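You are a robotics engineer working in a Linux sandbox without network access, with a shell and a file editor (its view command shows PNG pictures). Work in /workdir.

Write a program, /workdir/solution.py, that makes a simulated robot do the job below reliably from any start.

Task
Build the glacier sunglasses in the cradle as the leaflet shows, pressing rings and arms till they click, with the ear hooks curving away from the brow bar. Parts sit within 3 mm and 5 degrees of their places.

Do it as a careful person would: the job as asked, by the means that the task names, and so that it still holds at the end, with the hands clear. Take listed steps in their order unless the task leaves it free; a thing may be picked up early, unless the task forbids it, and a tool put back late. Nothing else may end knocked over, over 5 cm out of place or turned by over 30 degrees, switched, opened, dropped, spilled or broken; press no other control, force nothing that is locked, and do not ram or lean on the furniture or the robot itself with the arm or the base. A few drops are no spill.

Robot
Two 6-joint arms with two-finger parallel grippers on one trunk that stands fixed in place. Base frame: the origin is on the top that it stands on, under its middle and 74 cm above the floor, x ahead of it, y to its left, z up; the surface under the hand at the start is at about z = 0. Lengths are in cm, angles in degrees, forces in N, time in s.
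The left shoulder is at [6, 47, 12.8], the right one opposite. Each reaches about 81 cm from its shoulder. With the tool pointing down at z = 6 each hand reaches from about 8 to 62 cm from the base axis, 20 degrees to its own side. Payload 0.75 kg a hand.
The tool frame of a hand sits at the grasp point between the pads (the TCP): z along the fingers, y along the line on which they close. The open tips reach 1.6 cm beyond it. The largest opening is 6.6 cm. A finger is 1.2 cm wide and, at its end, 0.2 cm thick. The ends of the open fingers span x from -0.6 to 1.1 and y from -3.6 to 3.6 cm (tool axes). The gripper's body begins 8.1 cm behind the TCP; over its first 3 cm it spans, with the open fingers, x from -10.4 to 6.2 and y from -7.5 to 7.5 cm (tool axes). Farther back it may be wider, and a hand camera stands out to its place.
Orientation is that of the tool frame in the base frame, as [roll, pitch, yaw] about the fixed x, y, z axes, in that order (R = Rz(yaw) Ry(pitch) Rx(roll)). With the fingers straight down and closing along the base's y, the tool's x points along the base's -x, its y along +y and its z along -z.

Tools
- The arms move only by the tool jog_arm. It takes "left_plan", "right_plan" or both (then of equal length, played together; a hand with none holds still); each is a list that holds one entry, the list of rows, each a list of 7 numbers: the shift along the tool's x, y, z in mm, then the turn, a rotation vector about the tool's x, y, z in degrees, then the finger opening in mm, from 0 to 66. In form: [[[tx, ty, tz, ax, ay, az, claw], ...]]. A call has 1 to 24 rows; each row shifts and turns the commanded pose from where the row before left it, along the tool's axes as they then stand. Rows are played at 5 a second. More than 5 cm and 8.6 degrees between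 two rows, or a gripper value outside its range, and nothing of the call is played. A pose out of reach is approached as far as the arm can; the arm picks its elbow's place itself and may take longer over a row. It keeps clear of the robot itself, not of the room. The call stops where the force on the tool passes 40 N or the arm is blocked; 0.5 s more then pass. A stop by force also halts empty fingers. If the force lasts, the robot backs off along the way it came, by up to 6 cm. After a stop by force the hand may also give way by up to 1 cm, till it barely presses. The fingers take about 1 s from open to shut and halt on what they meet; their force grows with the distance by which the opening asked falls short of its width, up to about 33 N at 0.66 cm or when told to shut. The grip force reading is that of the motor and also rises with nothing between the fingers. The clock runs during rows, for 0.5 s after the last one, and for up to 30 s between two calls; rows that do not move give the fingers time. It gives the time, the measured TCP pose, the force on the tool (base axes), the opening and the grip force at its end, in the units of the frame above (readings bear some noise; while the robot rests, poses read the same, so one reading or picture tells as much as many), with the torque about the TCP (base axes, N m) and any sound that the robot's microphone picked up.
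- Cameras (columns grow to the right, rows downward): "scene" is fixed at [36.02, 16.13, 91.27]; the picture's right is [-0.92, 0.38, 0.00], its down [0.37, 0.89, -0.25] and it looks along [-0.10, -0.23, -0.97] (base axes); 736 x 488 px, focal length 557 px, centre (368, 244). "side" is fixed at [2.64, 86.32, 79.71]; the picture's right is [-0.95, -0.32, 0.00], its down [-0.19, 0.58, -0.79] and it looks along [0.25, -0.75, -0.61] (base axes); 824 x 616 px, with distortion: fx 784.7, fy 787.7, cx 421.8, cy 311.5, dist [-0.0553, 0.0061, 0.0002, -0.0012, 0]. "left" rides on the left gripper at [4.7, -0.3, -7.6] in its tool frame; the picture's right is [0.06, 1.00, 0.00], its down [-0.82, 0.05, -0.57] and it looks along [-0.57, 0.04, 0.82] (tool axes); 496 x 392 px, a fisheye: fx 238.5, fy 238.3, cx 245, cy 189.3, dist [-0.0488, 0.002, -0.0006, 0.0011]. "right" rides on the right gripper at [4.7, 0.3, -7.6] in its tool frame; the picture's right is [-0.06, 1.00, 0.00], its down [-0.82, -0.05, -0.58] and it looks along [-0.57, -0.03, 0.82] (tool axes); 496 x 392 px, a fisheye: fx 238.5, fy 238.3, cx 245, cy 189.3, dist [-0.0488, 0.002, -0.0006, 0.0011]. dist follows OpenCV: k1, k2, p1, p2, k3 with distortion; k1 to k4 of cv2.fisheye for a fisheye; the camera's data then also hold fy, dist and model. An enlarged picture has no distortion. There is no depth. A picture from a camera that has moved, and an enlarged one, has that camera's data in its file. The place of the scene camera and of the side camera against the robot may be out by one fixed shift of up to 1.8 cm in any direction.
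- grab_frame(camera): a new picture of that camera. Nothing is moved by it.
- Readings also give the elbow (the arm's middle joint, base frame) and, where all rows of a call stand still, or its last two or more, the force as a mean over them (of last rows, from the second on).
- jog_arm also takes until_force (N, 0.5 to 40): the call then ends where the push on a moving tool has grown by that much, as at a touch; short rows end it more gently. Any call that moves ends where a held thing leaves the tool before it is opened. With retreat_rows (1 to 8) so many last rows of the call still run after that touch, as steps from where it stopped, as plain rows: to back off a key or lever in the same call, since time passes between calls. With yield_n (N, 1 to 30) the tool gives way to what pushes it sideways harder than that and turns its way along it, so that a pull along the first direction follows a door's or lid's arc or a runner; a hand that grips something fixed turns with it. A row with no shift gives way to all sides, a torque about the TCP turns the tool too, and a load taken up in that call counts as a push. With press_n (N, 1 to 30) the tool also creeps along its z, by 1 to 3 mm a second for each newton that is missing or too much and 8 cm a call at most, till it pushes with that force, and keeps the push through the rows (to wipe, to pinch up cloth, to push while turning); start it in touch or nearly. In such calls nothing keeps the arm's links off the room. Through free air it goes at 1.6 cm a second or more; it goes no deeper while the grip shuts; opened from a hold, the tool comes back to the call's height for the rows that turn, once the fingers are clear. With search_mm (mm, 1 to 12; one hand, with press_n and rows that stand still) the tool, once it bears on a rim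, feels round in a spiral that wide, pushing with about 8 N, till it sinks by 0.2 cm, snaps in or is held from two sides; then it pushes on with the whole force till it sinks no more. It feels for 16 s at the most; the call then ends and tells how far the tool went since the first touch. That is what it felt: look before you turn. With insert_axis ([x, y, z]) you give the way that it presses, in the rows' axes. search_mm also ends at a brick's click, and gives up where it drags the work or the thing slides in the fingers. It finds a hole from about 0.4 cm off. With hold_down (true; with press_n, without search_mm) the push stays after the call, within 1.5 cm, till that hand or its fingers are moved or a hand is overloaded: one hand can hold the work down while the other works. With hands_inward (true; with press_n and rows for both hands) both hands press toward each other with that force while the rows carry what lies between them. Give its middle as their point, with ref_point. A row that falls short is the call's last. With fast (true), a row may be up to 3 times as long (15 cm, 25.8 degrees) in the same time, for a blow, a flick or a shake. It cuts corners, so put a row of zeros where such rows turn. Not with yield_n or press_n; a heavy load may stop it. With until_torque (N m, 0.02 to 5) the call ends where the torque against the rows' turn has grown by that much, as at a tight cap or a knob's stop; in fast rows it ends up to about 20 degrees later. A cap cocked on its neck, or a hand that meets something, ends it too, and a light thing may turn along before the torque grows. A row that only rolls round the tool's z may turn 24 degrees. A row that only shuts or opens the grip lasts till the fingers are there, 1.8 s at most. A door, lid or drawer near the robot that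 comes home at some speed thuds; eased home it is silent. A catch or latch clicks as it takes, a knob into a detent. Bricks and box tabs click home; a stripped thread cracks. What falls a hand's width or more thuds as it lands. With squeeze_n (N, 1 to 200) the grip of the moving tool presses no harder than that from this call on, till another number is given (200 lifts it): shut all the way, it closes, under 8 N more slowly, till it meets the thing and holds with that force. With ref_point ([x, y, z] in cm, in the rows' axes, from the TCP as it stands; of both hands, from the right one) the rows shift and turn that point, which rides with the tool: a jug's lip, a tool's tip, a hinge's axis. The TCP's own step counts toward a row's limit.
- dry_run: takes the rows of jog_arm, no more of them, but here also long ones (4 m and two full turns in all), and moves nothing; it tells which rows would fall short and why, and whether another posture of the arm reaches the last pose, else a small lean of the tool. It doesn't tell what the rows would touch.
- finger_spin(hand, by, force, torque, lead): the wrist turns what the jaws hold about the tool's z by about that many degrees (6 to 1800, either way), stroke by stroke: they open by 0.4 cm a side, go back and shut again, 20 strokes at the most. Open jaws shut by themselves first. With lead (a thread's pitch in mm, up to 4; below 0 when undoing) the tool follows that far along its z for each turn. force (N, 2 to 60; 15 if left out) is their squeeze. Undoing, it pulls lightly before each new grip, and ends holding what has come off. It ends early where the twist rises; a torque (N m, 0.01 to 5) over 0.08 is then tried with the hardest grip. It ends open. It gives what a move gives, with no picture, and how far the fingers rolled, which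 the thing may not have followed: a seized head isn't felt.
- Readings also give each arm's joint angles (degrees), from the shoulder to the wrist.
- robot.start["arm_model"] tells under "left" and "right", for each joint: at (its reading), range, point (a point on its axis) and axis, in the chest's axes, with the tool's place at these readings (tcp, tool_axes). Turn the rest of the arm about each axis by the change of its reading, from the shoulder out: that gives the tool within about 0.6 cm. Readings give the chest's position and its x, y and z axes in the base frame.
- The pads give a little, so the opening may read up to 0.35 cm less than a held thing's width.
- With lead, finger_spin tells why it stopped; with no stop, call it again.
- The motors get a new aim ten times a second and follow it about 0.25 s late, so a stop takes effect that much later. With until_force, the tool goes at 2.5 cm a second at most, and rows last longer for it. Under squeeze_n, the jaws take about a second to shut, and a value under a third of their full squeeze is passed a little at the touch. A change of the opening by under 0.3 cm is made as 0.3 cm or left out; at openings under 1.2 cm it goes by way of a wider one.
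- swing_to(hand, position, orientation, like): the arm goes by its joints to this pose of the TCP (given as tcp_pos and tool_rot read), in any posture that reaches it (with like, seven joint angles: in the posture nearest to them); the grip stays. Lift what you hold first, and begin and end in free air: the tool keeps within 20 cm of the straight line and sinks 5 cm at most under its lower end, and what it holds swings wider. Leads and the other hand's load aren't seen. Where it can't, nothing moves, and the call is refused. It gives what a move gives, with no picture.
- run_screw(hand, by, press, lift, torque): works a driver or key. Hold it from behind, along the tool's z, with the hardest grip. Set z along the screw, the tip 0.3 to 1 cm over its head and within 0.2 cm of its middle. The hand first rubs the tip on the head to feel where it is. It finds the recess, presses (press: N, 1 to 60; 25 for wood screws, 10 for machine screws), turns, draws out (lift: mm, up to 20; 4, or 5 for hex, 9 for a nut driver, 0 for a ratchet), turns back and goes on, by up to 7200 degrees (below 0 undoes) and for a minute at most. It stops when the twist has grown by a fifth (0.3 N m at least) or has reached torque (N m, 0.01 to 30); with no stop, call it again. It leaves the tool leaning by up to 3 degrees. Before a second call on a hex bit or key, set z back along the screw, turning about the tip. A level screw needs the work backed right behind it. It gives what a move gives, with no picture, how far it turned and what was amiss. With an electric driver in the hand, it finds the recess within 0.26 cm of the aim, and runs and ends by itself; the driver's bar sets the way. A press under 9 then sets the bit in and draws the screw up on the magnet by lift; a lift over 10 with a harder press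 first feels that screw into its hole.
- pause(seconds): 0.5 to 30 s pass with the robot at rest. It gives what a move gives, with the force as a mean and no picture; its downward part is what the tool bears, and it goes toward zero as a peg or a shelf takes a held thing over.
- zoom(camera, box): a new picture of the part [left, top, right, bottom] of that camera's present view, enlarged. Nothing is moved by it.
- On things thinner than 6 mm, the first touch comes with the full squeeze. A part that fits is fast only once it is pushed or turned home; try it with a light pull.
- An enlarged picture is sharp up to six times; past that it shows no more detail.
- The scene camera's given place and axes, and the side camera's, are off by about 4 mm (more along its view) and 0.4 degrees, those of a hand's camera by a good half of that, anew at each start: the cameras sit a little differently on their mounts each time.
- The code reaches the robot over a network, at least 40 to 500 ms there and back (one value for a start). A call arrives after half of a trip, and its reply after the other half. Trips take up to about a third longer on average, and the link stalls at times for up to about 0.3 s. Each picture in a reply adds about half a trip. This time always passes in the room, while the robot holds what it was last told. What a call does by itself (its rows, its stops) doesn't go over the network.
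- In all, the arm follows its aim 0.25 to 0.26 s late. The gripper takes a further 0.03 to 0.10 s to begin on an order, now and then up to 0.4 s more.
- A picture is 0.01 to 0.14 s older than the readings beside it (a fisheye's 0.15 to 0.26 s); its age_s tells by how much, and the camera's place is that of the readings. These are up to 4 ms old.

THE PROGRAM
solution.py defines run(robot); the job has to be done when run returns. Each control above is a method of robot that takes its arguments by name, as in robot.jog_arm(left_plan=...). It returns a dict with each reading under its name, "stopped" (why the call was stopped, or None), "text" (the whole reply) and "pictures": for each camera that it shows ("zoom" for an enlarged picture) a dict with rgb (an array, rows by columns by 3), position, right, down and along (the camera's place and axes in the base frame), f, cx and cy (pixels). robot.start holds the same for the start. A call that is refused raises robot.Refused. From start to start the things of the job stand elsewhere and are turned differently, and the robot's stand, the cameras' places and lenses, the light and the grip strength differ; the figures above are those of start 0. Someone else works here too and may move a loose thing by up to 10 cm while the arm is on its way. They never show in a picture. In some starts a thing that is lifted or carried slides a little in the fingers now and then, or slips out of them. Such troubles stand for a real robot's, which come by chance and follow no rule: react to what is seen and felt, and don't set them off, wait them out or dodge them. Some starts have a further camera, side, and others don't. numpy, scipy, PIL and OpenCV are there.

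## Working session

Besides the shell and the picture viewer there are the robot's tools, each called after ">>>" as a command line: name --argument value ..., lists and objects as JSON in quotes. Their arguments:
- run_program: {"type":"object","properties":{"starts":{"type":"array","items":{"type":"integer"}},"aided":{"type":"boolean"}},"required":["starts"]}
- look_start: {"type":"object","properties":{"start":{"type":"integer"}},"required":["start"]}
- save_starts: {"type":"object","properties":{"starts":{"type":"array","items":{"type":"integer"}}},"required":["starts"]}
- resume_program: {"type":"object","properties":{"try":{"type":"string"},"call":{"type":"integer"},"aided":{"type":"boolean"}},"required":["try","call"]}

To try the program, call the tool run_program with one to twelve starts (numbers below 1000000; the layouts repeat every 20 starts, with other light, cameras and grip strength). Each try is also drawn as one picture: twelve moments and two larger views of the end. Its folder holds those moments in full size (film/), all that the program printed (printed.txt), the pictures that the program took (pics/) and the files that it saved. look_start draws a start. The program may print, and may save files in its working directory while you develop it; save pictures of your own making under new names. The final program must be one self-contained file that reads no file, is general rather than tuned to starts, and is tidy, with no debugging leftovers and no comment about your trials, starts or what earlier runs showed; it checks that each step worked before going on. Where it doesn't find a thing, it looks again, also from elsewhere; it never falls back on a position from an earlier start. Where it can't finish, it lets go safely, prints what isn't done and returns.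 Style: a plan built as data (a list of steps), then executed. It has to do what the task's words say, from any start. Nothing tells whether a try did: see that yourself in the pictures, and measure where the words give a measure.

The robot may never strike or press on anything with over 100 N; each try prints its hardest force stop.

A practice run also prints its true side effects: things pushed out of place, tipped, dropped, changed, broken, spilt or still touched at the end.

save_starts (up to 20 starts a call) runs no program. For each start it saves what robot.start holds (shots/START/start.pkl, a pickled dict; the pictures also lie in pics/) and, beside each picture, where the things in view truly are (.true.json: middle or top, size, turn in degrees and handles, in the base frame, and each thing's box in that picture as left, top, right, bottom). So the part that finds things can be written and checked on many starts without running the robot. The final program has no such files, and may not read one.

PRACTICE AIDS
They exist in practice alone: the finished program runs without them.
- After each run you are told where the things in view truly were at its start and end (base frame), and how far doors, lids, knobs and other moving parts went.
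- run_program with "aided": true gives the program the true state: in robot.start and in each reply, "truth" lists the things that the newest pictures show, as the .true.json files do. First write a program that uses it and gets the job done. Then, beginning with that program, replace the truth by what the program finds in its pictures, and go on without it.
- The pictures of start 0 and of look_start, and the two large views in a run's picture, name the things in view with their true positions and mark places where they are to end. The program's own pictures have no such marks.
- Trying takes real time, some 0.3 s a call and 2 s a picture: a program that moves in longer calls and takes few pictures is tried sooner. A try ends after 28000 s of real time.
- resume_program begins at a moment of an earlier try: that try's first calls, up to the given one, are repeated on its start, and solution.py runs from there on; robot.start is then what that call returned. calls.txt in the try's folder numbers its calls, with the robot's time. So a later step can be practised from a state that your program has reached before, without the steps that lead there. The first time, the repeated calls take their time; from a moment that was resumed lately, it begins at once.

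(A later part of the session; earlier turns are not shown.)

```bash
cd /workdir && ls src && wc -l src/*.py && cat cfg.py
```

```text
a_geometry.py
b_shapes.py
c_vision.py
d_chain.py
e_hand.py
f_scene.py
g_motion.py
h_grasps.py
i_finder.py
j_skills.py
k_plan.py
kin0.py
   205 src/a_geometry.py
    99 src/b_shapes.py
   237 src/c_vision.py
    82 src/d_chain.py
   157 src/e_hand.py
   131 src/f_scene.py
   206 src/g_motion.py
   243 src/h_grasps.py
   266 src/i_finder.py
   284 src/j_skills.py
   218 src/k_plan.py
    93 src/kin0.py
  2221 total
```

```bash
cd /workdir && cat src/a_geometry.py src/b_shapes.py
```

```text
import itertools
import re
from collections import Counter
from dataclasses import dataclass, field, replace

import cv2
import numpy as np
from scipy.linalg import block_diag
from scipy.spatial import ConvexHull
from scipy.spatial.transform import Rotation

# ---------------------------------------------------------------------------
# Poses (4 x 4 matrices; lengths in cm)
# ---------------------------------------------------------------------------

X, Y, Z = np.eye(3)


def pose(p=(0, 0, 0), R=None):
    T = np.eye(4)
    T[:3, 3] = p
    if R is not None:
        T[:3, :3] = R
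    return T


def inv(T):
    return pose(-T[:3, :3].T @ T[:3, 3], T[:3, :3].T)


def apply(T, P):
    return np.asarray(P, float) @ T[:3, :3].T + T[:3, 3]


def rot(v):
    return cv2.Rodrigues(np.array(v, float))[0]


def rotvec(R):
    v = np.array([R[2, 1] - R[1, 2], R[0, 2] - R[2, 0], R[1, 0] - R[0, 1]]) / 2
    sine, cosine = np.sqrt(v @ v), (R[0, 0] + R[1, 1] + R[2, 2] - 1) / 2
    if cosine < -0.99:
        return Rotation.from_matrix(R).as_rotvec()
    return v * np.arctan2(sine, cosine) / max(sine, 1e-12)


def turn(axis, degrees):
    return rot(np.radians(degrees) * np.asarray(axis, float))


def twist(d):
    """The pose that shifts by d[:3] and turns by the rotation vector d[3:]."""
    return pose(d[:3], rot(d[3:]))


def untwist(T):
    return np.r_[T[:3, 3], rotvec(T[:3, :3])]


def adjoint(T):
    """The matrix that takes a small twist in the frame T to the frame that T is given in."""
    R = T[:3, :3]
    return np.block([[R, np.cross(T[:3, 3], R.T).T], [np.zeros((3, 3)), R]])


def shifted(T, d):
    return pose(d) @ T


def unit(v):
    v = np.asarray(v, float)
    return v / np.maximum(np.linalg.norm(v, axis=-1, keepdims=True), 1e-12)


def nearest_rotation(M):
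    u, _, v = np.linalg.svd(M)
    return u @ v


def angle_between(a, b):
    return np.degrees(np.arccos(np.clip(unit(a) @ unit(b), -1, 1)))


def gap(A, B):
    """Distance (cm) and angle (degrees) between two poses."""
    d = untwist(inv(A) @ B)
    return np.linalg.norm(d[:3]), np.degrees(np.linalg.norm(d[3:]))


def blend(A, B, s):
    return pose(A[:3, 3] + s * (B[:3, 3] - A[:3, 3]),
                rot(s * rotvec(B[:3, :3] @ A[:3, :3].T)) @ A[:3, :3])


def line(A, B, stride):
    """Poses from A to B, at most stride (cm) and 2.5 times as many degrees apart."""
    distance, angle = gap(A, B)
    n = max(1, int(np.ceil(max(distance, 0.4 * angle) / stride)))
    return [blend(A, B, (k + 1) / n) for k in range(n)]


def tool_axes(yaw, tilt=0.0):
    """Fingers down, then leaning by tilt toward the compass direction yaw."""
    return turn(Z, yaw) @ turn(Y, -tilt) @ np.diag([-1.0, 1.0, -1.0])


# ---------------------------------------------------------------------------
# Shapes: unions of convex pieces
# ---------------------------------------------------------------------------

class Shape:
    """A rigid shape made of convex pieces, each given as (corner points, material)."""

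    def __init__(self, pieces, grain=0.2):
        self.corners = np.vstack([v for v, _ in pieces])
        self.material = np.array([MATERIALS.index(m) for _, m in pieces])
        self.low = np.array([v.min(0) for v, _ in pieces])
        self.high = np.array([v.max(0) for v, _ in pieces])
        self.centre = (self.low + self.high) / 2
        self.radius = np.array([np.linalg.norm(v - c, axis=1).max()
                                for (v, _), c in zip(pieces, self.centre)])
        planes, edges, normals, first = [], [], [], 0
        for k, (v, _) in enumerate(pieces):
            hull = ConvexHull(v)
            eq = hull.equations
            planes.append(eq[np.unique(eq.round(5) + 0.0, axis=0, return_index=True)[1]])
            for i, (face, neighbours) in enumerate(zip(hull.simplices, hull.neighbors)):
                for n, j in enumerate(neighbours):
                    if j > i and eq[i, :3] @ eq[j, :3] < 0.99995:
                        edges.append([*(np.delete(face, n) + first), k])
                        normals.append([eq[i, :3], eq[j, :3]])
            first += len(v)
        most = max(map(len, planes))
        self.planes = np.array([np.resize(p, (most, 4)) for p in planes])
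        self.edges, self.normals = np.array(edges), np.array(normals)
        self.middle = (self.corners.min(0) + self.corners.max(0)) / 2
        self.half = np.ptp(self.corners, axis=0) / 2
        lines = [np.linspace(a, b, 2 + int(np.linalg.norm(b - a) / grain))
                 for a, b in self.corners[self.edges[:, :2]]]
        points = np.vstack([self.corners] + lines)
        self.points = points[np.unique((points / grain).round(), axis=0, return_index=True)[1]]

    def cast(self, eye, rays):
        """Distance to the first hit of each ray, and the piece that is hit."""
        to = self.centre - eye
        along = rays @ to.T
        near = (to ** 2).sum(1) - along ** 2 < self.radius ** 2
        ray, piece = np.nonzero(near & (along > -self.radius))
        planes = self.planes[piece]
        slope = np.einsum('nkj,nj->nk', planes[..., :3], rays[ray])
        slope[np.abs(slope) < 1e-12] = 1e-12
        t = -(planes[..., :3] @ eye + planes[..., 3]) / slope
        enter = np.where(slope < 0, t, -np.inf).max(1, initial=-np.inf)
        hit = (enter < np.where(slope > 0, t, np.inf).min(1, initial=np.inf)) & (enter > 0)
        order = np.flatnonzero(hit)[np.argsort(-enter[hit])]
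        depth, which = np.full(len(rays), np.inf), np.zeros(len(rays), int)
        depth[ray[order]], which[ray[order]] = enter[order], piece[order]
        return depth, which

    def distance(self, P, within=3.0):
        """Rough distance of each point from the shape, negative inside, at most within."""
        out = np.full(len(P), float(within))
        near = np.flatnonzero((np.abs(P - self.middle) < self.half + within).all(1))
        if len(near):
            outside = (np.maximum(P[near, None] - self.high, self.low - P[near, None])).max(2)
            point, piece = np.nonzero(outside < within)
            planes = self.planes[piece]
            d = np.einsum('nkj,nj->nk', planes[..., :3], P[near[point]]) + planes[..., 3]
            np.minimum.at(out, near[point], np.maximum(d.max(1), outside[point, piece]))
        return out

    def outline(self, eye):
        """Edges that part a face turned toward the eye from one turned away."""
        facing = np.einsum('nkj,nj->nk', self.normals, eye - self.corners[self.edges[:, 0]]) > 0
        return self.edges[facing[:, 0] != facing[:, 1]]


def section(z, wide_x, wide_y, corner=0.0, at=(0, 0)):
    """A level rectangle, with rounded corners if a corner radius is given."""
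    arc = [(0, 0)] if corner == 0 else [(0, 1), (0.293, 0.293), (1, 0)]
    return np.array([(at[0] + sx * (wide_x / 2 - a * corner), at[1] + sy * (wide_y / 2 - b * corner), z)
                     for sx in (-1, 1) for sy in (-1, 1) for a, b in arc])


def box(z0, z1, wide_x, wide_y, corner=0.0, at=(0, 0)):
    return np.vstack([section(z, wide_x, wide_y, corner, at) for z in (z0, z1)])


def circle(z, radius, at=(0, 0), n=40):
    a = np.arange(n) * 2 * np.pi / n
    radius *= 1 + (np.pi / n) ** 2 / 3
    return np.c_[at[0] + radius * np.cos(a), at[1] + radius * np.sin(a), np.full(n, z)]


def disc(z0, z1, radius, at=(0, 0), n=40):
    return np.vstack([circle(z, radius, at, n) for z in (z0, z1)])


def tube(z0, z1, inner, outer, at=(0, 0), n=36):
    rims = np.array([circle(z, r, at, n) for z in (z0, z1) for r in (inner, outer)])
    return [np.vstack([rims[:, i - 1], rims[:, i]]) for i in range(n)]


def of(material, *pieces):
    return [(np.asarray(p, float), material) for p in pieces]
# ---------------------------------------------------------------------------
# What the things look like. The world's frame is fixed to the board, under the cradle's middle,
# with x toward the brow bar's side; each part's frame is upright when it is built in.
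# ---------------------------------------------------------------------------

COLOURS = {'room': (140, 134, 120), 'table': (146, 136, 118), 'wood': (150, 115, 72), 'mat': (188, 182, 164),
           'steel': (75, 73, 68), 'yellow': (158, 122, 20), 'glass': (12, 11, 9), 'grey': (54, 50, 45),
           'brown': (58, 30, 12), 'red': (105, 24, 15), 'finger': (25, 23, 20), 'paper': (170, 160, 143)}
SHADE = {'steel': 0.35, 'mat': 0.15, 'glass': 0.4, 'room': 0.4, 'paper': 0.2, 'table': 0.25}
MATERIALS = list(COLOURS)
BOTH = (1, -1)

BOARD_TOP, MAT_TOP = 0.6, 2.6
RIM_Y, RIM_TOP, LIP_TOP = 3.6, 0.6, 0.2
SOCKET_X, SOCKET_Y, SOCKET_TOP = 0.8, 7.05, 1.2
ARM_LENGTH, TENON, HOOK_DEPTH = 11.5, 0.78, 1.88
FINGERTIP = 1.6


def board_shape():
    return Shape(
        of('wood', box(0, BOARD_TOP, 20, 54, at=(2.5, 0)),
           *[box(BOARD_TOP, 3.1, 2.0, 1.6, 0.1, (9.7, 3 * s)) for s in BOTH],
           *[disc(BOARD_TOP, 1.6, 2.2, (-2, y), 20) for y in (-13.5, -22.5)],
           *[box(BOARD_TOP, 1.4, 0.8, 0.6, at=(9.1, y)) for y in (-20, -24.5)],
           *[box(BOARD_TOP, 1.9, 0.8, 0.35, at=(8.5, y)) for y in (-10, -15)],
           *[box(BOARD_TOP, 1.5, 6.6, 0.7, at=(8.5, y)) for y in (13, 20)])
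        + of('steel', *[disc(BOARD_TOP, 1.8, 1.4, (-2, y), 20) for y in (12.5, 21.5)]), grain=0.3)


def cradle_shape():
    block = np.vstack([section(BOARD_TOP, 9, 18, 0.2), section(2.3, 9, 18, 0.2),
                       section(2.44, 8.88, 17.88, 0.14), section(2.5, 8.6, 17.6)])
    pins = [np.vstack([disc(MAT_TOP, 2.95, 0.3, at, 12), circle(3.2, 0.15, at, 12)])
            for at in itertools.product((2.45, -2.45), (5.52, -5.52))]
    return Shape(of('mat', box(2.5, MAT_TOP, 8, 17)) + of('steel', block, *pins), grain=0.3)


def frame_shape():
    pieces = [box(0, 0.5, 0.66, 2.2, at=(0.74, 0)), box(0, 0.33, 0.28, 4.4, at=(2.31, 0))]
    for s in BOTH:
        pieces += tube(LIP_TOP, RIM_TOP - 0.04, 2.35, 2.75, (0, s * RIM_Y))
        pieces += tube(0, LIP_TOP, 2.08, 2.74, (0, s * RIM_Y))
        pieces += [box(0, SOCKET_TOP, 1.5, 1.0, 0.19, (SOCKET_X, s * SOCKET_Y)),
                   box(0.1, 0.6, 0.8, 0.5, at=(SOCKET_X, s * 6.35))]
    return Shape(of('yellow', *pieces))


def arm_shape():
    blade = np.vstack([box(TENON, 8.59, 0.89, 0.4, 0.08), section(9.37, 0.43, 0.23, 0.06)])
    tip = np.vstack([box(9.37, ARM_LENGTH - 0.15, 0.4, 0.2, 0.04), section(ARM_LENGTH, 0.22, 0.08)])
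    return Shape(of('yellow', blade) + of('steel', tip, box(0, TENON, 0.6, 0.3, 0.04)))


def shield_shape():
    wings = [(s * x, y, z) for s in BOTH for y in (0.11, -0.11) for x, z in ((2.25, 0), (1.97, 1.15), (0.7, 2.8))]
    return Shape(of('brown', box(0, 3.0, 1.39, 0.9, 0.17), wings))


def hook_shape():
    bend = [circle(0, 0.33 - 0.1 * a / 90, n=10) @ turn(Y, -a).T + (-2.19, 0, 1.98) + 2.19 * turn(Y, -a) @ X
            for a in range(0, 91, 15)]
    return Shape(of('red', box(0, 2.14, 0.86, 0.65, 0.17), *map(np.vstack, zip(bend, bend[1:]))))


def finger_shape(side):
    """A finger in the tool's frame, with its pad at y = 0."""
    wedge = [(x, y, FINGERTIP) for x in (-0.45, 0.6) for y in (0, 0.15)]
    wedge += [(1.72, 0.52, -3.9), (1.72, 2.38, -3.9)] + [(x, y, -5.8) for x in (-2.82, 1.6) for y in (0.69, 2.54)]
    knuckle = [(x, y, z) for y in (0.6, 2.56)
               for x, z in ((1.6, -3.9), (2.35, -4.45), (2.6, -5.1), (2.4, -5.7), (1.8, -6.15), (0, -5))]
    root = box(-8.1, -5.7, 4.7, 1.9, at=(-0.48, 1.62))
    return Shape(of('finger', *[np.array(p) * (1, side, 1) for p in (wedge, knuckle, root)]), grain=0.3)


def palm_shape():
    """The gripper's body with its rail, its cameras and the wrist."""
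    return Shape(of('finger', box(-11.2, -8.1, 5.6, 15, at=(-0.4, 0)), box(-10.5, -7.5, 4, 2.8, at=(4.3, 0)),
                    box(-13.5, -8.1, 5.5, 5, at=(-8.2, 0)), box(-14, -10.5, 7, 4, at=(-4.5, 0)),
                    box(-23, -11, 6.5, 7.5)), grain=0.8)


SHAPES = {
    'board': board_shape(), 'cradle': cradle_shape(), 'frame': frame_shape(), 'arm': arm_shape(),
    'shield': shield_shape(), 'hook': hook_shape(), 'lens': Shape(of('glass', disc(0, 0.2, 2.25, n=48))),
    'ring': Shape(of('grey', *tube(0.33, 0.5, 2.05, 2.64), *tube(0, 0.33, 2.07, 2.28))),
    'table': Shape(of('table', box(-2, 0, 80, 150)), grain=50),
    'leaflet': Shape(of('paper', np.r_[section(0, 20, 56, at=(26.3, 0)), section(27, 1, 56, at=(35, 0))]), grain=3),
    'finger+': finger_shape(1), 'finger-': finger_shape(-1), 'palm': palm_shape(),
    'forearm': Shape(of('finger', box(-33, 0, 6, 6)), grain=2),
}

UPRIGHT, FLAT, OVERTURNED = np.eye(3), turn(X, 90), turn(X, 180)
# The ways in which each part can come to rest, the usual one first.
RESTS = {'frame': [UPRIGHT, OVERTURNED], 'lens': [UPRIGHT], 'ring': [UPRIGHT, OVERTURNED],
         'arm': [UPRIGHT, FLAT, turn(Y, 90)], 'shield': [UPRIGHT, FLAT, OVERTURNED], 'hook': [UPRIGHT, FLAT, FLAT.T]}
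# The board's stands for parts: where a part sits on each, and how far it has to be lifted off.
STANDS = {'lens': [((-2, y, 1.8), 0.0) for y in (12.5, 21.5)], 'ring': [((-2, y, 1.6), 0.4) for y in (-13.5, -22.5)],
          'arm': [((9.7, y, BOARD_TOP), 2.5) for y in (3, -3)], 'hook': [((9.12, y, 1.45), 1.0) for y in (-20, -24.5)]}
```

```bash
cd /workdir && cat src/c_vision.py src/d_chain.py
```

```text
# ---------------------------------------------------------------------------
# Seeing: fit the outlines of the shapes to the edges in the pictures
# ---------------------------------------------------------------------------

DARK = 12.0            # added to colours before their logarithm is taken
MODEL_ERROR = 0.012    # cm by which a true edge may lie off a shape's edge


@dataclass(eq=False)
class Body:
    """A shape at a pose, given in the frame of its parent, with the covariance of that pose."""
    name: str
    shape: Shape = None
    local: np.ndarray = field(default_factory=pose)
    parent: 'Body' = None
    matched: bool = True
    doubt: np.ndarray = field(default_factory=lambda: 1e-8 * np.eye(6))
    pivot: np.ndarray = field(default_factory=pose)    # the frame, in its own, in which it shifts and turns
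    freedom: object = 1.0                              # how freely, along and about each axis
    fast: bool = False                                 # it has clicked into its parent
    missed: int = 0                                    # looks on end that should have shown it, and did not

    @property
    def T(self):
        return self.local if self.parent is None else self.parent.T @ self.local

    @property
    def middle(self):
        return apply(self.T, self.shape.middle)

    def put(self, T, parent=None, pivot=None, freedom=1.0):
        self.parent, self.freedom, self.missed = parent, freedom, 0
        self.local = T if parent is None else inv(parent.T) @ T
        self.pivot = pose(self.shape.middle) if pivot is None else pivot

    def lineage(self):
        return [self] + ([] if self.parent is None else self.parent.lineage())

    def loosen(self, shift, degrees, afresh=False):
        """Allow for unseen motion."""
        A = adjoint(self.pivot) * np.repeat([shift, np.radians(degrees)], 3) * self.freedom
        self.doubt = A @ A.T + (0 if afresh else self.doubt)


class Shot:
    """A picture, taken by a camera that is a Body (x right, y down, z ahead)."""

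    def __init__(self, picture, camera):
        self.camera = camera
        self.screens = []    # bodies that stood in its view, but have moved on since
        self.rgb = picture['rgb'].astype(np.float32)
        self.size = np.array(self.rgb.shape[1::-1])
        self.f = np.array([picture['f'], picture.get('fy', picture['f'])])
        self.centre = np.array([picture['cx'], picture['cy']]) - 0.5
        self.fisheye = picture['dist'] if picture.get('model') == 'fisheye' else None

    def bend(self, a):
        return a * np.polyval([*self.fisheye[::-1], 1], a * a)

    def project(self, P):
        """Pixels of points that are given in the camera's frame."""
        if self.fisheye is None:
            return self.centre + self.f * P[..., :2] / np.maximum(P[..., 2:], 1e-3)
        r = np.maximum(np.linalg.norm(P[..., :2], axis=-1, keepdims=True), 1e-9)
        return self.centre + self.f * P[..., :2] / r * self.bend(np.minimum(np.arctan2(r, P[..., 2:]), 1.5))

    def rays(self, uv):
        """Unit rays of pixels, in the camera's frame."""
        xy = (uv - self.centre) / self.f
        if self.fisheye is None:
            return unit(np.concatenate([xy, np.ones_like(xy[..., :1])], axis=-1))
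        table = np.linspace(0, 1.5, 300)
        a = np.interp(np.linalg.norm(xy, axis=-1, keepdims=True), self.bend(table), table)
        return np.concatenate([unit(xy) * np.sin(a), np.cos(a)], axis=-1)

    def pixels(self, P):
        return self.project(apply(inv(self.camera.T), P))

    def shows(self, uv, margin=3):
        inside = ((uv > margin) & (uv < self.size - 1 - margin)).all(-1)
        if self.fisheye is not None:
            inside &= np.linalg.norm(uv - self.centre, axis=-1) < self.size[0] / 2 - 5 - margin
        return inside

    def colours(self, uv):
        uv = uv.astype(np.float32)
        return cv2.remap(self.rgb, uv[..., 0], uv[..., 1], cv2.INTER_LINEAR, borderMode=cv2.BORDER_REPLICATE)

    def cast(self, bodies, uv):
        """What the pixels should show: distance, number of the body, and material."""
        rays, C = self.rays(uv), self.camera.T
        depth, number = np.full(len(uv), np.inf), np.full(len(uv), -1)
        material = np.full(len(uv), MATERIALS.index('room'))
        for k, body in enumerate(bodies):
            V = inv(body.T) @ C
            d, piece = body.shape.cast(V[:3, 3], rays @ V[:3, :3].T)
            nearer = d < depth
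            depth[nearer], number[nearer] = d[nearer], k
            material[nearer] = body.shape.material[piece[nearer]]
        return depth, number, material


def edge_weights():
    """For each pair of materials, weights on log colour that make their step about 1."""
    logs = np.log(np.array([COLOURS[m] for m in MATERIALS]) + DARK)
    shade = np.array([SHADE.get(m, 0.3) for m in MATERIALS])
    weights = np.zeros((len(logs), len(logs), 3))
    for a, b in itertools.permutations(range(len(logs)), 2):
        step = logs[a] - logs[b]
        w = np.linalg.solve(0.012 * np.eye(3) + shade[a] ** 2 + shade[b] ** 2, step)
        if w @ step > 2.0:
            weights[a, b] = w / (w @ step)
    return weights


EDGE_WEIGHTS = edge_weights()


def outline_samples(shot, body, bodies, spacing):
    """Points on the visible outline of a body, with the colour step expected across each."""
    shape, V = body.shape, inv(shot.camera.T) @ body.T
    edges = shape.outline(inv(V)[:3, 3])
    A, B = (apply(V, shape.corners[edges[:, i]]) for i in (0, 1))
    sweep = np.arccos(np.clip((unit(A) * unit(B)).sum(1), -1, 1))
    wanted = np.minimum(sweep * shot.f[0] / spacing, 400)
    count = np.diff(np.floor(np.cumsum(np.r_[0.5, wanted]))).astype(int)
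    e = np.repeat(np.arange(len(edges)), count)
    s = (np.arange(len(e)) - np.repeat(np.cumsum(count) - count, count) + 0.5) / count[e]
    P = A[e] + s[:, None] * (B - A)[e]
    uv = shot.project(P)
    keep = shot.shows(uv, 5) & (P[:, 2] > 0.5)
    e, s, P, uv = e[keep], s[keep], P[keep], uv[keep]
    along = unit(shot.project(P + 0.01 * unit(B - A)[e]) - uv)
    normal = np.c_[along[:, 1], -along[:, 0]]
    inward = shot.project(P + 0.01 * unit(apply(V, shape.centre[edges[e, 2]]) - P)) - uv
    normal *= np.where((normal * inward).sum(1) > 0, -1, 1)[:, None]
    probes = uv + np.array([-2.0, -0.1, 0.1, 2.5])[:, None, None] * normal
    depth, number, material = (a.reshape(4, -1) for a in shot.cast(bodies + shot.screens, probes.reshape(-1, 2)))
    weights = EDGE_WEIGHTS[material[1], material[2]]
    keep = ((number[1] == bodies.index(body)) & (depth[1] > np.linalg.norm(P, axis=1) - 0.6)
            & (material[1] == shape.material[edges[e, 2]]) & (material[0] == material[1])
            & (material[2] == material[3]) & weights.any(1))
    return dict(P=apply(inv(V), P[keep]), normal=normal[keep], weights=weights[keep],
                edge=edges[e[keep]], s=s[keep], pair=material[1:3, keep].T)


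def find_edges(shot, uv, normal, weights, reach):
    """Offset (px) along each normal of the best matching edge within reach; nan where none is."""
    n = int(np.ceil(reach.max())) + 4
    t = np.arange(-n, n + 1)
    along = np.c_[-normal[:, 1], normal[:, 0]]
    line = uv[:, None] + t[:, None] * normal[:, None]
    colour = sum(shot.colours(line + k * along[:, None]) for k in (-2, -1, 0, 1, 2)) / 5
    level = np.einsum('ntc,nc->nt', np.log(colour + DARK), weights)
    step = (level[:, :-4] + level[:, 1:-3] - level[:, 3:-1] - level[:, 4:]) / 2
    t = t[2:-2]
    peak = np.zeros(step.shape, bool)
    peak[:, 1:-1] = (step[:, 1:-1] >= step[:, :-2]) & (step[:, 1:-1] > step[:, 2:]) & (step[:, 1:-1] > 0.2)
    peak &= (np.abs(t) <= reach[:, None] + 0.5) & shot.shows(line[:, 2:-2])
    score = np.where(peak, np.minimum(step, 0.8) * np.exp(-0.7 * (t / reach[:, None]) ** 2), 0)
    best = np.clip(score.argmax(1), 2, len(t) - 3)
    window = colour[np.arange(len(uv))[:, None], best[:, None] + np.arange(-2, 7).clip(-1, 5)[1:-1]]
    rise = np.diff(window, axis=1)
    rise = np.maximum(np.einsum('ntc,nc->nt', rise, window[:, -2] - window[:, 1]), 0) ** 2
    offset = t[best] + (rise @ (np.arange(6) - 2.5)) / np.maximum(rise.sum(1), 1e-9)
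    return np.where(score.max(1) > 0, offset, np.nan)


def residual_rows(shot, body, samples, free):
    """Pixels of the samples, and how their offsets change with the free poses and with place."""
    P = apply(body.T, samples['P'])
    uv = shot.pixels(P)
    slope = np.einsum('knj,nj->nk', shot.pixels(P + 1e-3 * np.eye(3)[:, None]) - uv, samples['normal']) * 1e3
    J = np.zeros((len(P), 6 * len(free)))
    moved, seeing = body.lineage(), shot.camera.lineage()
    for k, other in enumerate(free):
        sign = (other in moved) - (other in seeing)
        if sign:
            T = other.T
            J[:, 6 * k:6 * k + 6] = sign * np.c_[slope @ T[:3, :3], np.cross(P - T[:3, 3], slope) @ T[:3, :3]]
    return uv, J, slope


@dataclass
class Fit:
    """The outcome of a fit: for each body, how many samples were looked for and were found."""
    sought: dict
    found: dict
    shots: list
    detail: list

    def share(self, body):
        return self.found.get(body, 0) / max(self.sought.get(body, 0), 1)

    def sees(self, body, share=0.5, least=15):
        return self.found.get(body, 0) >= least and self.share(body) >= share


def fit(shots, bodies, free, rounds=7, spacing=9):
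    """Move the free bodies, within their doubts, till the outlines lie on the pictures' edges."""
    before = [body.local for body in free]
    doubt = block_diag(*[body.doubt for body in free])
    prior, d = np.linalg.inv(doubt), np.zeros(len(doubt))
    for stage in range(rounds):
        if stage in (0, 2, rounds - 2):
            groups = [(shot, body, outline_samples(shot, body, bodies, spacing))
                      for shot in shots for body in bodies if body.matched]
            groups = [group for group in groups if len(group[2]['P'])]
        targets = []
        for shot, body, samples in groups:
            uv, J, slope = residual_rows(shot, body, samples, free)
            floor = np.hypot(0.45, MODEL_ERROR * np.linalg.norm(slope, axis=1))
            reach = np.clip(2.5 * np.sqrt(((J @ doubt) * J).sum(1)), 2 + 2 * floor, 70)
            offset = find_edges(shot, uv, samples['normal'], samples['weights'], reach)
            targets.append(((uv * samples['normal']).sum(1) + offset, floor, reach))
        for narrow in (0.5, 0.2, 0.08):
            H, g, detail = prior.copy(), -prior @ d, []
            for (shot, body, samples), (target, floor, reach) in zip(groups, targets):
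                uv, J, _ = residual_rows(shot, body, samples, free)
                miss = np.nan_to_num(target - (uv * samples['normal']).sum(1), nan=1e3)
                scale = np.maximum(floor, narrow * reach)
                w = (1 + (miss / scale / 2) ** 2) ** -2 / scale ** 2 / 4
                H += J.T @ (w[:, None] * J)
                g += J.T @ (w * miss)
                detail.append((shot, body, samples, uv, miss, floor))
            d = d + np.linalg.solve(H, g)
            for body, T, step in zip(free, before, d.reshape(-1, 6)):
                body.local = T @ twist(step)
        after = np.linalg.inv(H)
        doubt = 0.25 * doubt + after
    for k, body in enumerate(free):
        body.doubt = after[6 * k:6 * k + 6, 6 * k:6 * k + 6]
    sought, found = {}, {}
    for _, body, _, _, miss, floor in detail:
        sought[body] = sought.get(body, 0) + len(miss)
        found[body] = found.get(body, 0) + int((np.abs(miss) < 2.5 * floor).sum())
    return Fit(sought, found, shots, detail)
# ---------------------------------------------------------------------------
# Kinematics of one arm
# ---------------------------------------------------------------------------

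JOINTS = [0, 1, 3, 4, 5, 6]    # waist, shoulder, elbow, forearm roll, wrist pitch, wrist roll


class Chain:
    """Joint angles (radians) to the tool's pose in the base frame, and back."""

    def __init__(self, start, side):
        model, chest = start['arm_model'][side], np.array(start['chest position'])
        self.zero = np.radians(model['at'])[JOINTS]
        self.limits = np.radians(model['range'])[JOINTS]
        self.points = np.array(model['point'])[JOINTS] + chest
        self.axes = unit(np.array(model['axis'])[JOINTS])
        self.tool = pose(np.array(model['tcp']) + chest, nearest_rotation(np.array(model['tool_axes']).T))
        self.wrist = apply(inv(self.tool), self.points[4])
        self.span = sum(np.linalg.norm(self.points[a] - self.points[b]) for a, b in ((1, 2), (2, 4)))

    def links(self, q):
        """How far each link has moved from where the model gives it."""
        T, moved = pose(), []
        for point, axis, angle in zip(self.points, self.axes, q - self.zero):
            R = rot(axis * angle)
            T = T @ pose(point - R @ point, R)
            moved.append(T)
        return np.array(moved)

    def forward(self, q):
        return self.links(q)[-1] @ self.tool

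    def jacobian(self, q):
        """The tool's pose, and its shift and turn (base axes) for each joint."""
        links = self.links(q)
        T = links[-1] @ self.tool
        axes = np.einsum('nij,nj->ni', links[:, :3, :3], self.axes)
        points = np.einsum('nij,nj->ni', links[:, :3, :3], self.points) + links[:, :3, 3]
        return T, np.hstack([np.cross(axes, T[:3, 3] - points), axes]).T

    def forearm(self, q):
        """A frame at the wrist whose z points away from the elbow."""
        link = self.links(q)[2]
        along, across = unit(self.points[4] - self.points[2]), self.axes[2]
        return link @ pose(self.points[4], np.column_stack([across, np.cross(along, across), along]))

    def guess(self, T):
        reach, rest = (p - self.points[1] for p in (apply(T, self.wrist), self.points[4]))
        waist = (np.arctan2(reach[1], reach[0]) - np.arctan2(rest[1], rest[0])) * self.axes[0, 2]
        q = np.r_[self.zero[0] + waist, np.radians([25, 60, 0, 70, 0])]
        q[5] = rotvec(self.forward(q)[:3, :3].T @ T[:3, :3])[2] * (self.axes[5] @ self.tool[:3, 2])
        return q

    def inverse(self, T, near=None):
        """The joint angles for a pose, with the wrist bent down; None if there are none."""
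        if np.linalg.norm(apply(T, self.wrist) - self.points[1]) > self.span - 0.1:
            return None
        q = self.guess(T) if near is None else near.copy()
        for _ in range(40):
            F, J = self.jacobian(q)
            miss = np.r_[T[:3, 3] - F[:3, 3], rotvec(T[:3, :3] @ F[:3, :3].T)]
            if np.abs(miss).max() < 1e-5:
                break
            step = np.linalg.solve(J.T @ J + 1e-6 * np.eye(6), J.T @ miss)
            q += step * min(1, 0.5 / np.abs(step).max())
        else:
            return None
        if near is None:
            if np.sin(q[4]) < 0:
                q = q * (1, 1, 1, 1, -1, 1) + (0, 0, 0, np.pi, 0, np.pi)
            q = (q + np.pi) % (2 * np.pi) - np.pi
        return q

    def strain(self, q):
        """How awkward a posture is: 0 at ease, infinite near a limit or a stretched-out joint."""
        if q is None:
            return np.inf
        room = np.degrees(np.minimum(q - self.limits[:, 0], self.limits[:, 1] - q))
        _, _, elbow, roll, pitch, _ = np.degrees(q)
        if room.min() < 7 or elbow < 21 or pitch < 14 or abs(roll) > 135:
            return np.inf
        return (max(0, 45 - elbow) / 10) ** 2 + (max(0, 35 - pitch) / 15) ** 2 + (roll / 110) ** 2
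```

```bash
cd /workdir && cat src/e_hand.py src/f_scene.py
```

```text
# ---------------------------------------------------------------------------
# One hand: its commands, its readings, its camera and where it truly is
# ---------------------------------------------------------------------------

WIDEST = 6.6

# Spreads of what parts a hand from its readings: the base's pose in the world, an offset
# in each joint, and a rest in the tool's frame that fades as the posture changes.
MOUNT_SPREAD = np.r_[1.5, 1.5, 0.15, np.radians([0.2, 0.2, 1.5])]
OFFSET_SPREAD = np.radians([1.0, 1.0, 1.0, 2.5, 2.5, 2.5])
REST_SPREAD = np.r_[np.full(3, 0.12), np.radians(np.full(3, 0.5))]
REST_FADES = np.radians(60)


class Trouble(Exception):
    """Something did not go as it should; the step may be tried again."""


def read_pose(reply, side):
    angles = reply[side + '_tool_rot']
    return pose(reply[side + '_tcp_pos'], Rotation.from_euler('xyz', angles, degrees=True).as_matrix())


def camera_pose(picture):
    axes = np.column_stack([picture['right'], picture['down'], picture['along']])
    return pose(picture['position'], nearest_rotation(axes))


class Hand:
    def __init__(self, robot, side):
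        self.robot, self.side = robot, side
        self.chain = Chain(robot.start, side)
        self.aim = read_pose(robot.start, side)
        self.q = np.radians(robot.start[side + '_joint angles'])[JOINTS]
        self.opening = self.width = WIDEST
        self.clicks = 0
        self.poised = False
        self.held, self.held_width = None, 0.0
        self.anchor(pose())
        self.tool = Body('tool')
        self.camera = Body('camera', None, inv(self.aim) @ camera_pose(robot.start['pictures'][side]), self.tool)
        self.first_shot = Shot(robot.start['pictures'][side], self.camera)
        self.partner = None
        self.fingers = [Body(name, SHAPES[name], parent=self.tool, matched=False) for name in ('finger+', 'finger-')]
        self.palm = Body('palm', SHAPES['palm'], parent=self.tool, matched=False)
        self.forearm = Body('forearm', SHAPES['forearm'], matched=False)
        self.bodies = self.fingers + [self.palm, self.forearm]
        self.absorb(robot.start)

    @property
    def base(self):
        return self.mount @ twist(self.errors[:6])

    def true_pose(self, q, errors=None):
        e = self.errors if errors is None else errors
        return self.mount @ twist(e[:6]) @ self.chain.forward(q + e[6:12]) @ twist(e[12:])

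    def joints(self, T, near=None):
        """The joint readings at which the tool truly has the pose T; None if it is out of reach."""
        q = self.chain.inverse(inv(self.base) @ T @ inv(twist(self.errors[12:])), near)
        return None if q is None else q - self.errors[6:12]

    def outline_at(self, q, width):
        """The shapes of the hand and its forearm, and their poses, in a posture."""
        T = self.true_pose(q)
        poses = [T @ pose((0, s * width / 2, 0)) for s in BOTH] + [T, self.base @ self.chain.forearm(q)]
        return list(zip([body.shape for body in self.bodies], poses))

    def absorb(self, reply):
        """Take in new readings. The joint angles are coarse, and are refined by the tool's pose."""
        self.width, self.push = reply[self.side + '_grip_width'], reply[self.side + '_ft_force'][2]
        coarse = np.radians(reply[self.side + '_joint angles'])[JOINTS]
        q = self.chain.inverse(read_pose(reply, self.side), coarse)
        q = coarse if q is None else q
        keep = np.r_[np.ones(12), np.full(6, np.exp(-np.linalg.norm(q - self.q) / REST_FADES))]
        self.errors = self.errors * keep
        self.doubt = self.doubt * np.outer(keep, keep)
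        self.doubt[12:, 12:] += np.diag(REST_SPREAD ** 2 * (1.005 - keep[12:] ** 2))
        self.q = q
        self.tool.local = self.true_pose(q)
        self.forearm.local = self.base @ self.chain.forearm(q)
        for finger, s in zip(self.fingers, BOTH):
            finger.local = pose((0, s * self.width / 2, 0))

    def take_in(self, reply):
        for hand in (self, self.partner):
            hand.absorb(reply)
            hand.clicks += len(re.findall(r'heard: .*(?:snap|click)', reply['text']))

    def anchor(self, board):
        """Start afresh from a rough pose of the board in the base frame."""
        self.mount = inv(board)
        self.errors = np.zeros(18)
        self.doubt = np.diag(np.r_[MOUNT_SPREAD, OFFSET_SPREAD, 2 * REST_SPREAD] ** 2)

    def sensitivity(self):
        back = inv(self.true_pose(self.q))
        return np.column_stack([untwist(back @ self.true_pose(self.q, self.errors + 1e-4 * e)) * 1e4
                                for e in np.eye(18)])

    def expect(self):
        """Set the tool's pose and doubt to what the readings tell."""
        H = self.sensitivity()
        self.tool.local, self.tool.doubt = self.true_pose(self.q), H @ self.doubt @ H.T

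    def learn(self):
        """Correct the errors by the pose and doubt that the pictures gave the tool."""
        H = self.sensitivity()
        before = H @ self.doubt @ H.T
        gain = self.doubt @ H.T @ np.linalg.inv(before)
        for _ in range(4):
            self.errors = self.errors + gain @ untwist(inv(self.true_pose(self.q)) @ self.tool.T)
        self.doubt = self.doubt - gain @ (before - self.tool.doubt) @ gain.T

    def shot(self, focus=None, radius=None):
        """A whole picture, or an enlarged one of what lies within radius of the point focus."""
        if focus is None:
            picture = self.robot.grab_frame(camera=self.side)['pictures'][self.side]
        else:
            whole = self.first_shot
            half = whole.f[0] * np.arctan2(radius, np.linalg.norm(focus - self.camera.T[:3, 3]))
            half = np.clip(half, 42, 150)
            u, v = np.clip(whole.pixels(np.asarray(focus)), half, whole.size - half)
            box_ = [int(u - half), int(v - half), int(u + half), int(v + half)]
            picture = self.robot.zoom(camera=self.side, box=box_)['pictures']['zoom']
        return Shot(picture, self.camera)

    def play(self, aims, opening=None, **options):
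        """Send the aims (base frame) as rows. Gives the reason for a stop, or None."""
        self.poised = False
        if opening is not None:
            self.opening = float(np.clip(opening, 0, WIDEST))
        aims = [T for A, B in zip([self.aim] + aims, aims) for T in line(A, B, 3.3)]
        for first in range(0, len(aims), 24):
            rows, aim = [], self.aim
            for T in aims[first:first + 24]:
                d = untwist(inv(aim) @ T)
                shift, angles = (10 * d[:3]).round(1), np.degrees(d[3:]).round(2)
                rows.append([*shift.tolist(), *angles.tolist(), 10 * self.opening])
                aim = aim @ twist(np.r_[shift / 10, np.radians(angles)])
            reply = self.robot.jog_arm(**{self.side + '_plan': [rows]}, **options)
            self.aim = aim
            self.take_in(reply)
            if reply['stopped']:
                self.aim = read_pose(reply, self.side)
                return reply['stopped']
        return None

    def correction(self, T, point=(0, 0, 0), share=1.0):
        """The aim, changed by what the tool lacks to have the pose T; point is given in its frame."""
        q = self.joints(T, self.q)
        if q is None:
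            raise Trouble('a pose is out of reach')
        now, goal = self.chain.forward(self.q), self.chain.forward(q)
        R = rot(share * rotvec(goal[:3, :3] @ now[:3, :3].T)) @ self.aim[:3, :3]
        at = apply(self.aim, point) + share * (apply(goal, point) - apply(now, point))
        return pose(at - R @ np.asarray(point, float), R)
# ---------------------------------------------------------------------------
# The scene: what stands where, kept up to date by looking
# ---------------------------------------------------------------------------

# Room (cm) that each piece of a hand keeps from things, beyond what a move asks for.
SLACK = {SHAPES['palm']: 0.6, SHAPES['forearm']: 1.5}
HANDS_APART = 2.0


def separation(a, A, b, B, within):
    """Distance between the shapes a and b at the poses A and B, at most within."""
    V = inv(B) @ A
    if (np.abs(apply(V, a.middle) - b.middle) > b.half + np.abs(V[:3, :3]) @ a.half + within).any():
        return within
    return min(b.distance(apply(V, a.points), within).min(), a.distance(apply(inv(V), b.points), within).min())


class Scene:
    def __init__(self, robot, kinds):
        self.robot = robot
        self.hands = [Hand(robot, side) for side in ('left', 'right')]
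        for hand, partner in zip(self.hands, self.hands[::-1]):
            hand.partner = partner
        self.board = Body('board', SHAPES['board'])
        self.fixtures = [self.board] + [Body(name, SHAPES[name], matched=False) for name in ('table', 'leaflet')]
        self.cradle = Body('cradle', SHAPES['cradle'], freedom=np.array([1, 1, 0.02, 0.02, 0.02, 1]))
        self.stock = [Body(kind, SHAPES[kind]) for kind in kinds]
        self.parts = []    # the cradle, and those of the stock whose places are known

    def bodies(self):
        return self.fixtures + self.parts + [body for hand in self.hands for body in hand.bodies]

    def holder(self, part):
        return next((hand for hand in self.hands if part.parent is hand.tool), None)

    def riders(self, part):
        """A part and all that sits on it."""
        return [other for other in self.stock if part in other.lineage()]

    def forget(self, part):
        self.parts = [other for other in self.parts if part not in other.lineage()]

    def rest(self):
        self.hands[0].take_in(self.robot.pause(seconds=0.5))

    def look(self, hands, focus=None, radius=None):
        """Take a whole picture with each hand, and an enlarged one of the focus, and fit to them all."""
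        self.rest()
        shots = [(hand, hand.shot()) for hand in hands]
        return self.study(shots + [(hand, hand.shot(focus, radius)) for hand in hands if focus is not None])

    def freeze(self, shot):
        """Keep a picture for later use, with its camera and the hands as they stand now."""
        shot.camera = Body('camera', None, shot.camera.T)
        shot.screens = [Body(body.name, body.shape, body.T) for hand in self.hands for body in hand.bodies]
        return shot

    def study(self, shots):
        """Fit to (hand, shot) pairs; what fits badly is given more play and fitted again."""
        hands = [hand for hand in self.hands if any(hand is h for h, _ in shots)]
        free = [hand.tool for hand in hands] + self.parts
        for part in self.parts:
            part.loosen(0.01, 0.15)
        kept = [(part.local, part.doubt) for part in self.parts]
        best, poor = None, []
        for widen in (0, 1, 3):
            for part, (local, doubt) in zip(self.parts, kept):
                part.local, part.doubt = local, doubt
                if part in poor:
                    part.loosen(0.12 * widen, 2.5 * widen)
            for hand in hands:
                if self.board in poor:
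                    hand.doubt[12:, 12:] += np.diag(2 * widen * REST_SPREAD) ** 2
                hand.expect()
            result = fit([shot for _, shot in shots], self.bodies(), free)
            if best is None or sum(result.found.values()) > 1.04 * sum(best[0].found.values()):
                best = result, [(body.local, body.doubt) for body in free], [hand.doubt.copy() for hand in hands]
            poor = [body for body, n in best[0].sought.items() if n >= 25 and best[0].share(body) < 0.55]
            if not poor:
                break
        result, poses, doubts = best
        if sum(result.found.values()) < max(30, 0.4 * sum(result.sought.values())):
            result, poses = Fit(result.sought, {}, result.shots, result.detail), [None] * len(hands) + kept
        for body, fitted in zip(free, poses):
            body.local, body.doubt = fitted or (body.local, body.doubt)
        for hand, doubt in zip(hands, doubts):
            hand.doubt = doubt
            hand.learn() if result.found else hand.expect()
        for part in self.parts:
            if result.found and result.sought.get(part, 0) >= 15:
                part.missed = part.missed + 1 if result.share(part) < 0.3 else 0
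        return result

    def jolt(self):
        """Allow for the board and the cradle having slid under a touch."""
        self.cradle.loosen(0.04, 0.2)
        for hand in self.hands:
            A = adjoint(inv(hand.base)) * np.r_[0.08, 0.08, 0, 0, 0, np.radians(0.2)]
            hand.doubt[:6, :6] += A @ A.T

    def in_sight(self, eye, focus, size, bodies):
        """Whether nothing hides what lies within size of the focus."""
        targets = focus + 0.6 * size * np.vstack([np.zeros(3), np.eye(3), -np.eye(3)[:2]])
        distance = np.linalg.norm(focus - eye)
        for body in bodies:
            V = inv(body.T)
            if body.shape.cast(apply(V, eye), unit(targets - eye) @ V[:3, :3].T)[0].min() < distance - 3 * size:
                return False
        return True

    def clearance(self, outline, ignore=(), within=1.5):
        """Least room between the (shape, pose) pairs of an outline and the things of the scene."""
        least = within
        for body in self.fixtures + self.parts:
            if body not in ignore and all(other.name != 'tool' for other in body.lineage()):
                B = body.T
                for shape, T in outline:
                    slack = SLACK.get(shape, 0)
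                    least = min(least, separation(shape, T, body.shape, B, within + slack) - slack)
        return least

    def room(self, hand, q, width=None, within=1.5):
        """Least room around a hand and what it holds, in a posture."""
        outline = hand.outline_at(q, hand.width if width is None else width)
        moved = hand.true_pose(q) @ inv(hand.tool.T)
        outline += [(part.shape, moved @ part.T) for part in self.parts if hand.tool in part.lineage()]
        least = self.clearance(outline, (), within)
        for body in hand.partner.bodies + [part for part in self.parts if hand.partner.tool in part.lineage()]:
            for shape, T in outline:
                least = min(least, separation(shape, T, body.shape, body.T, within + HANDS_APART) - HANDS_APART)
        return least
```

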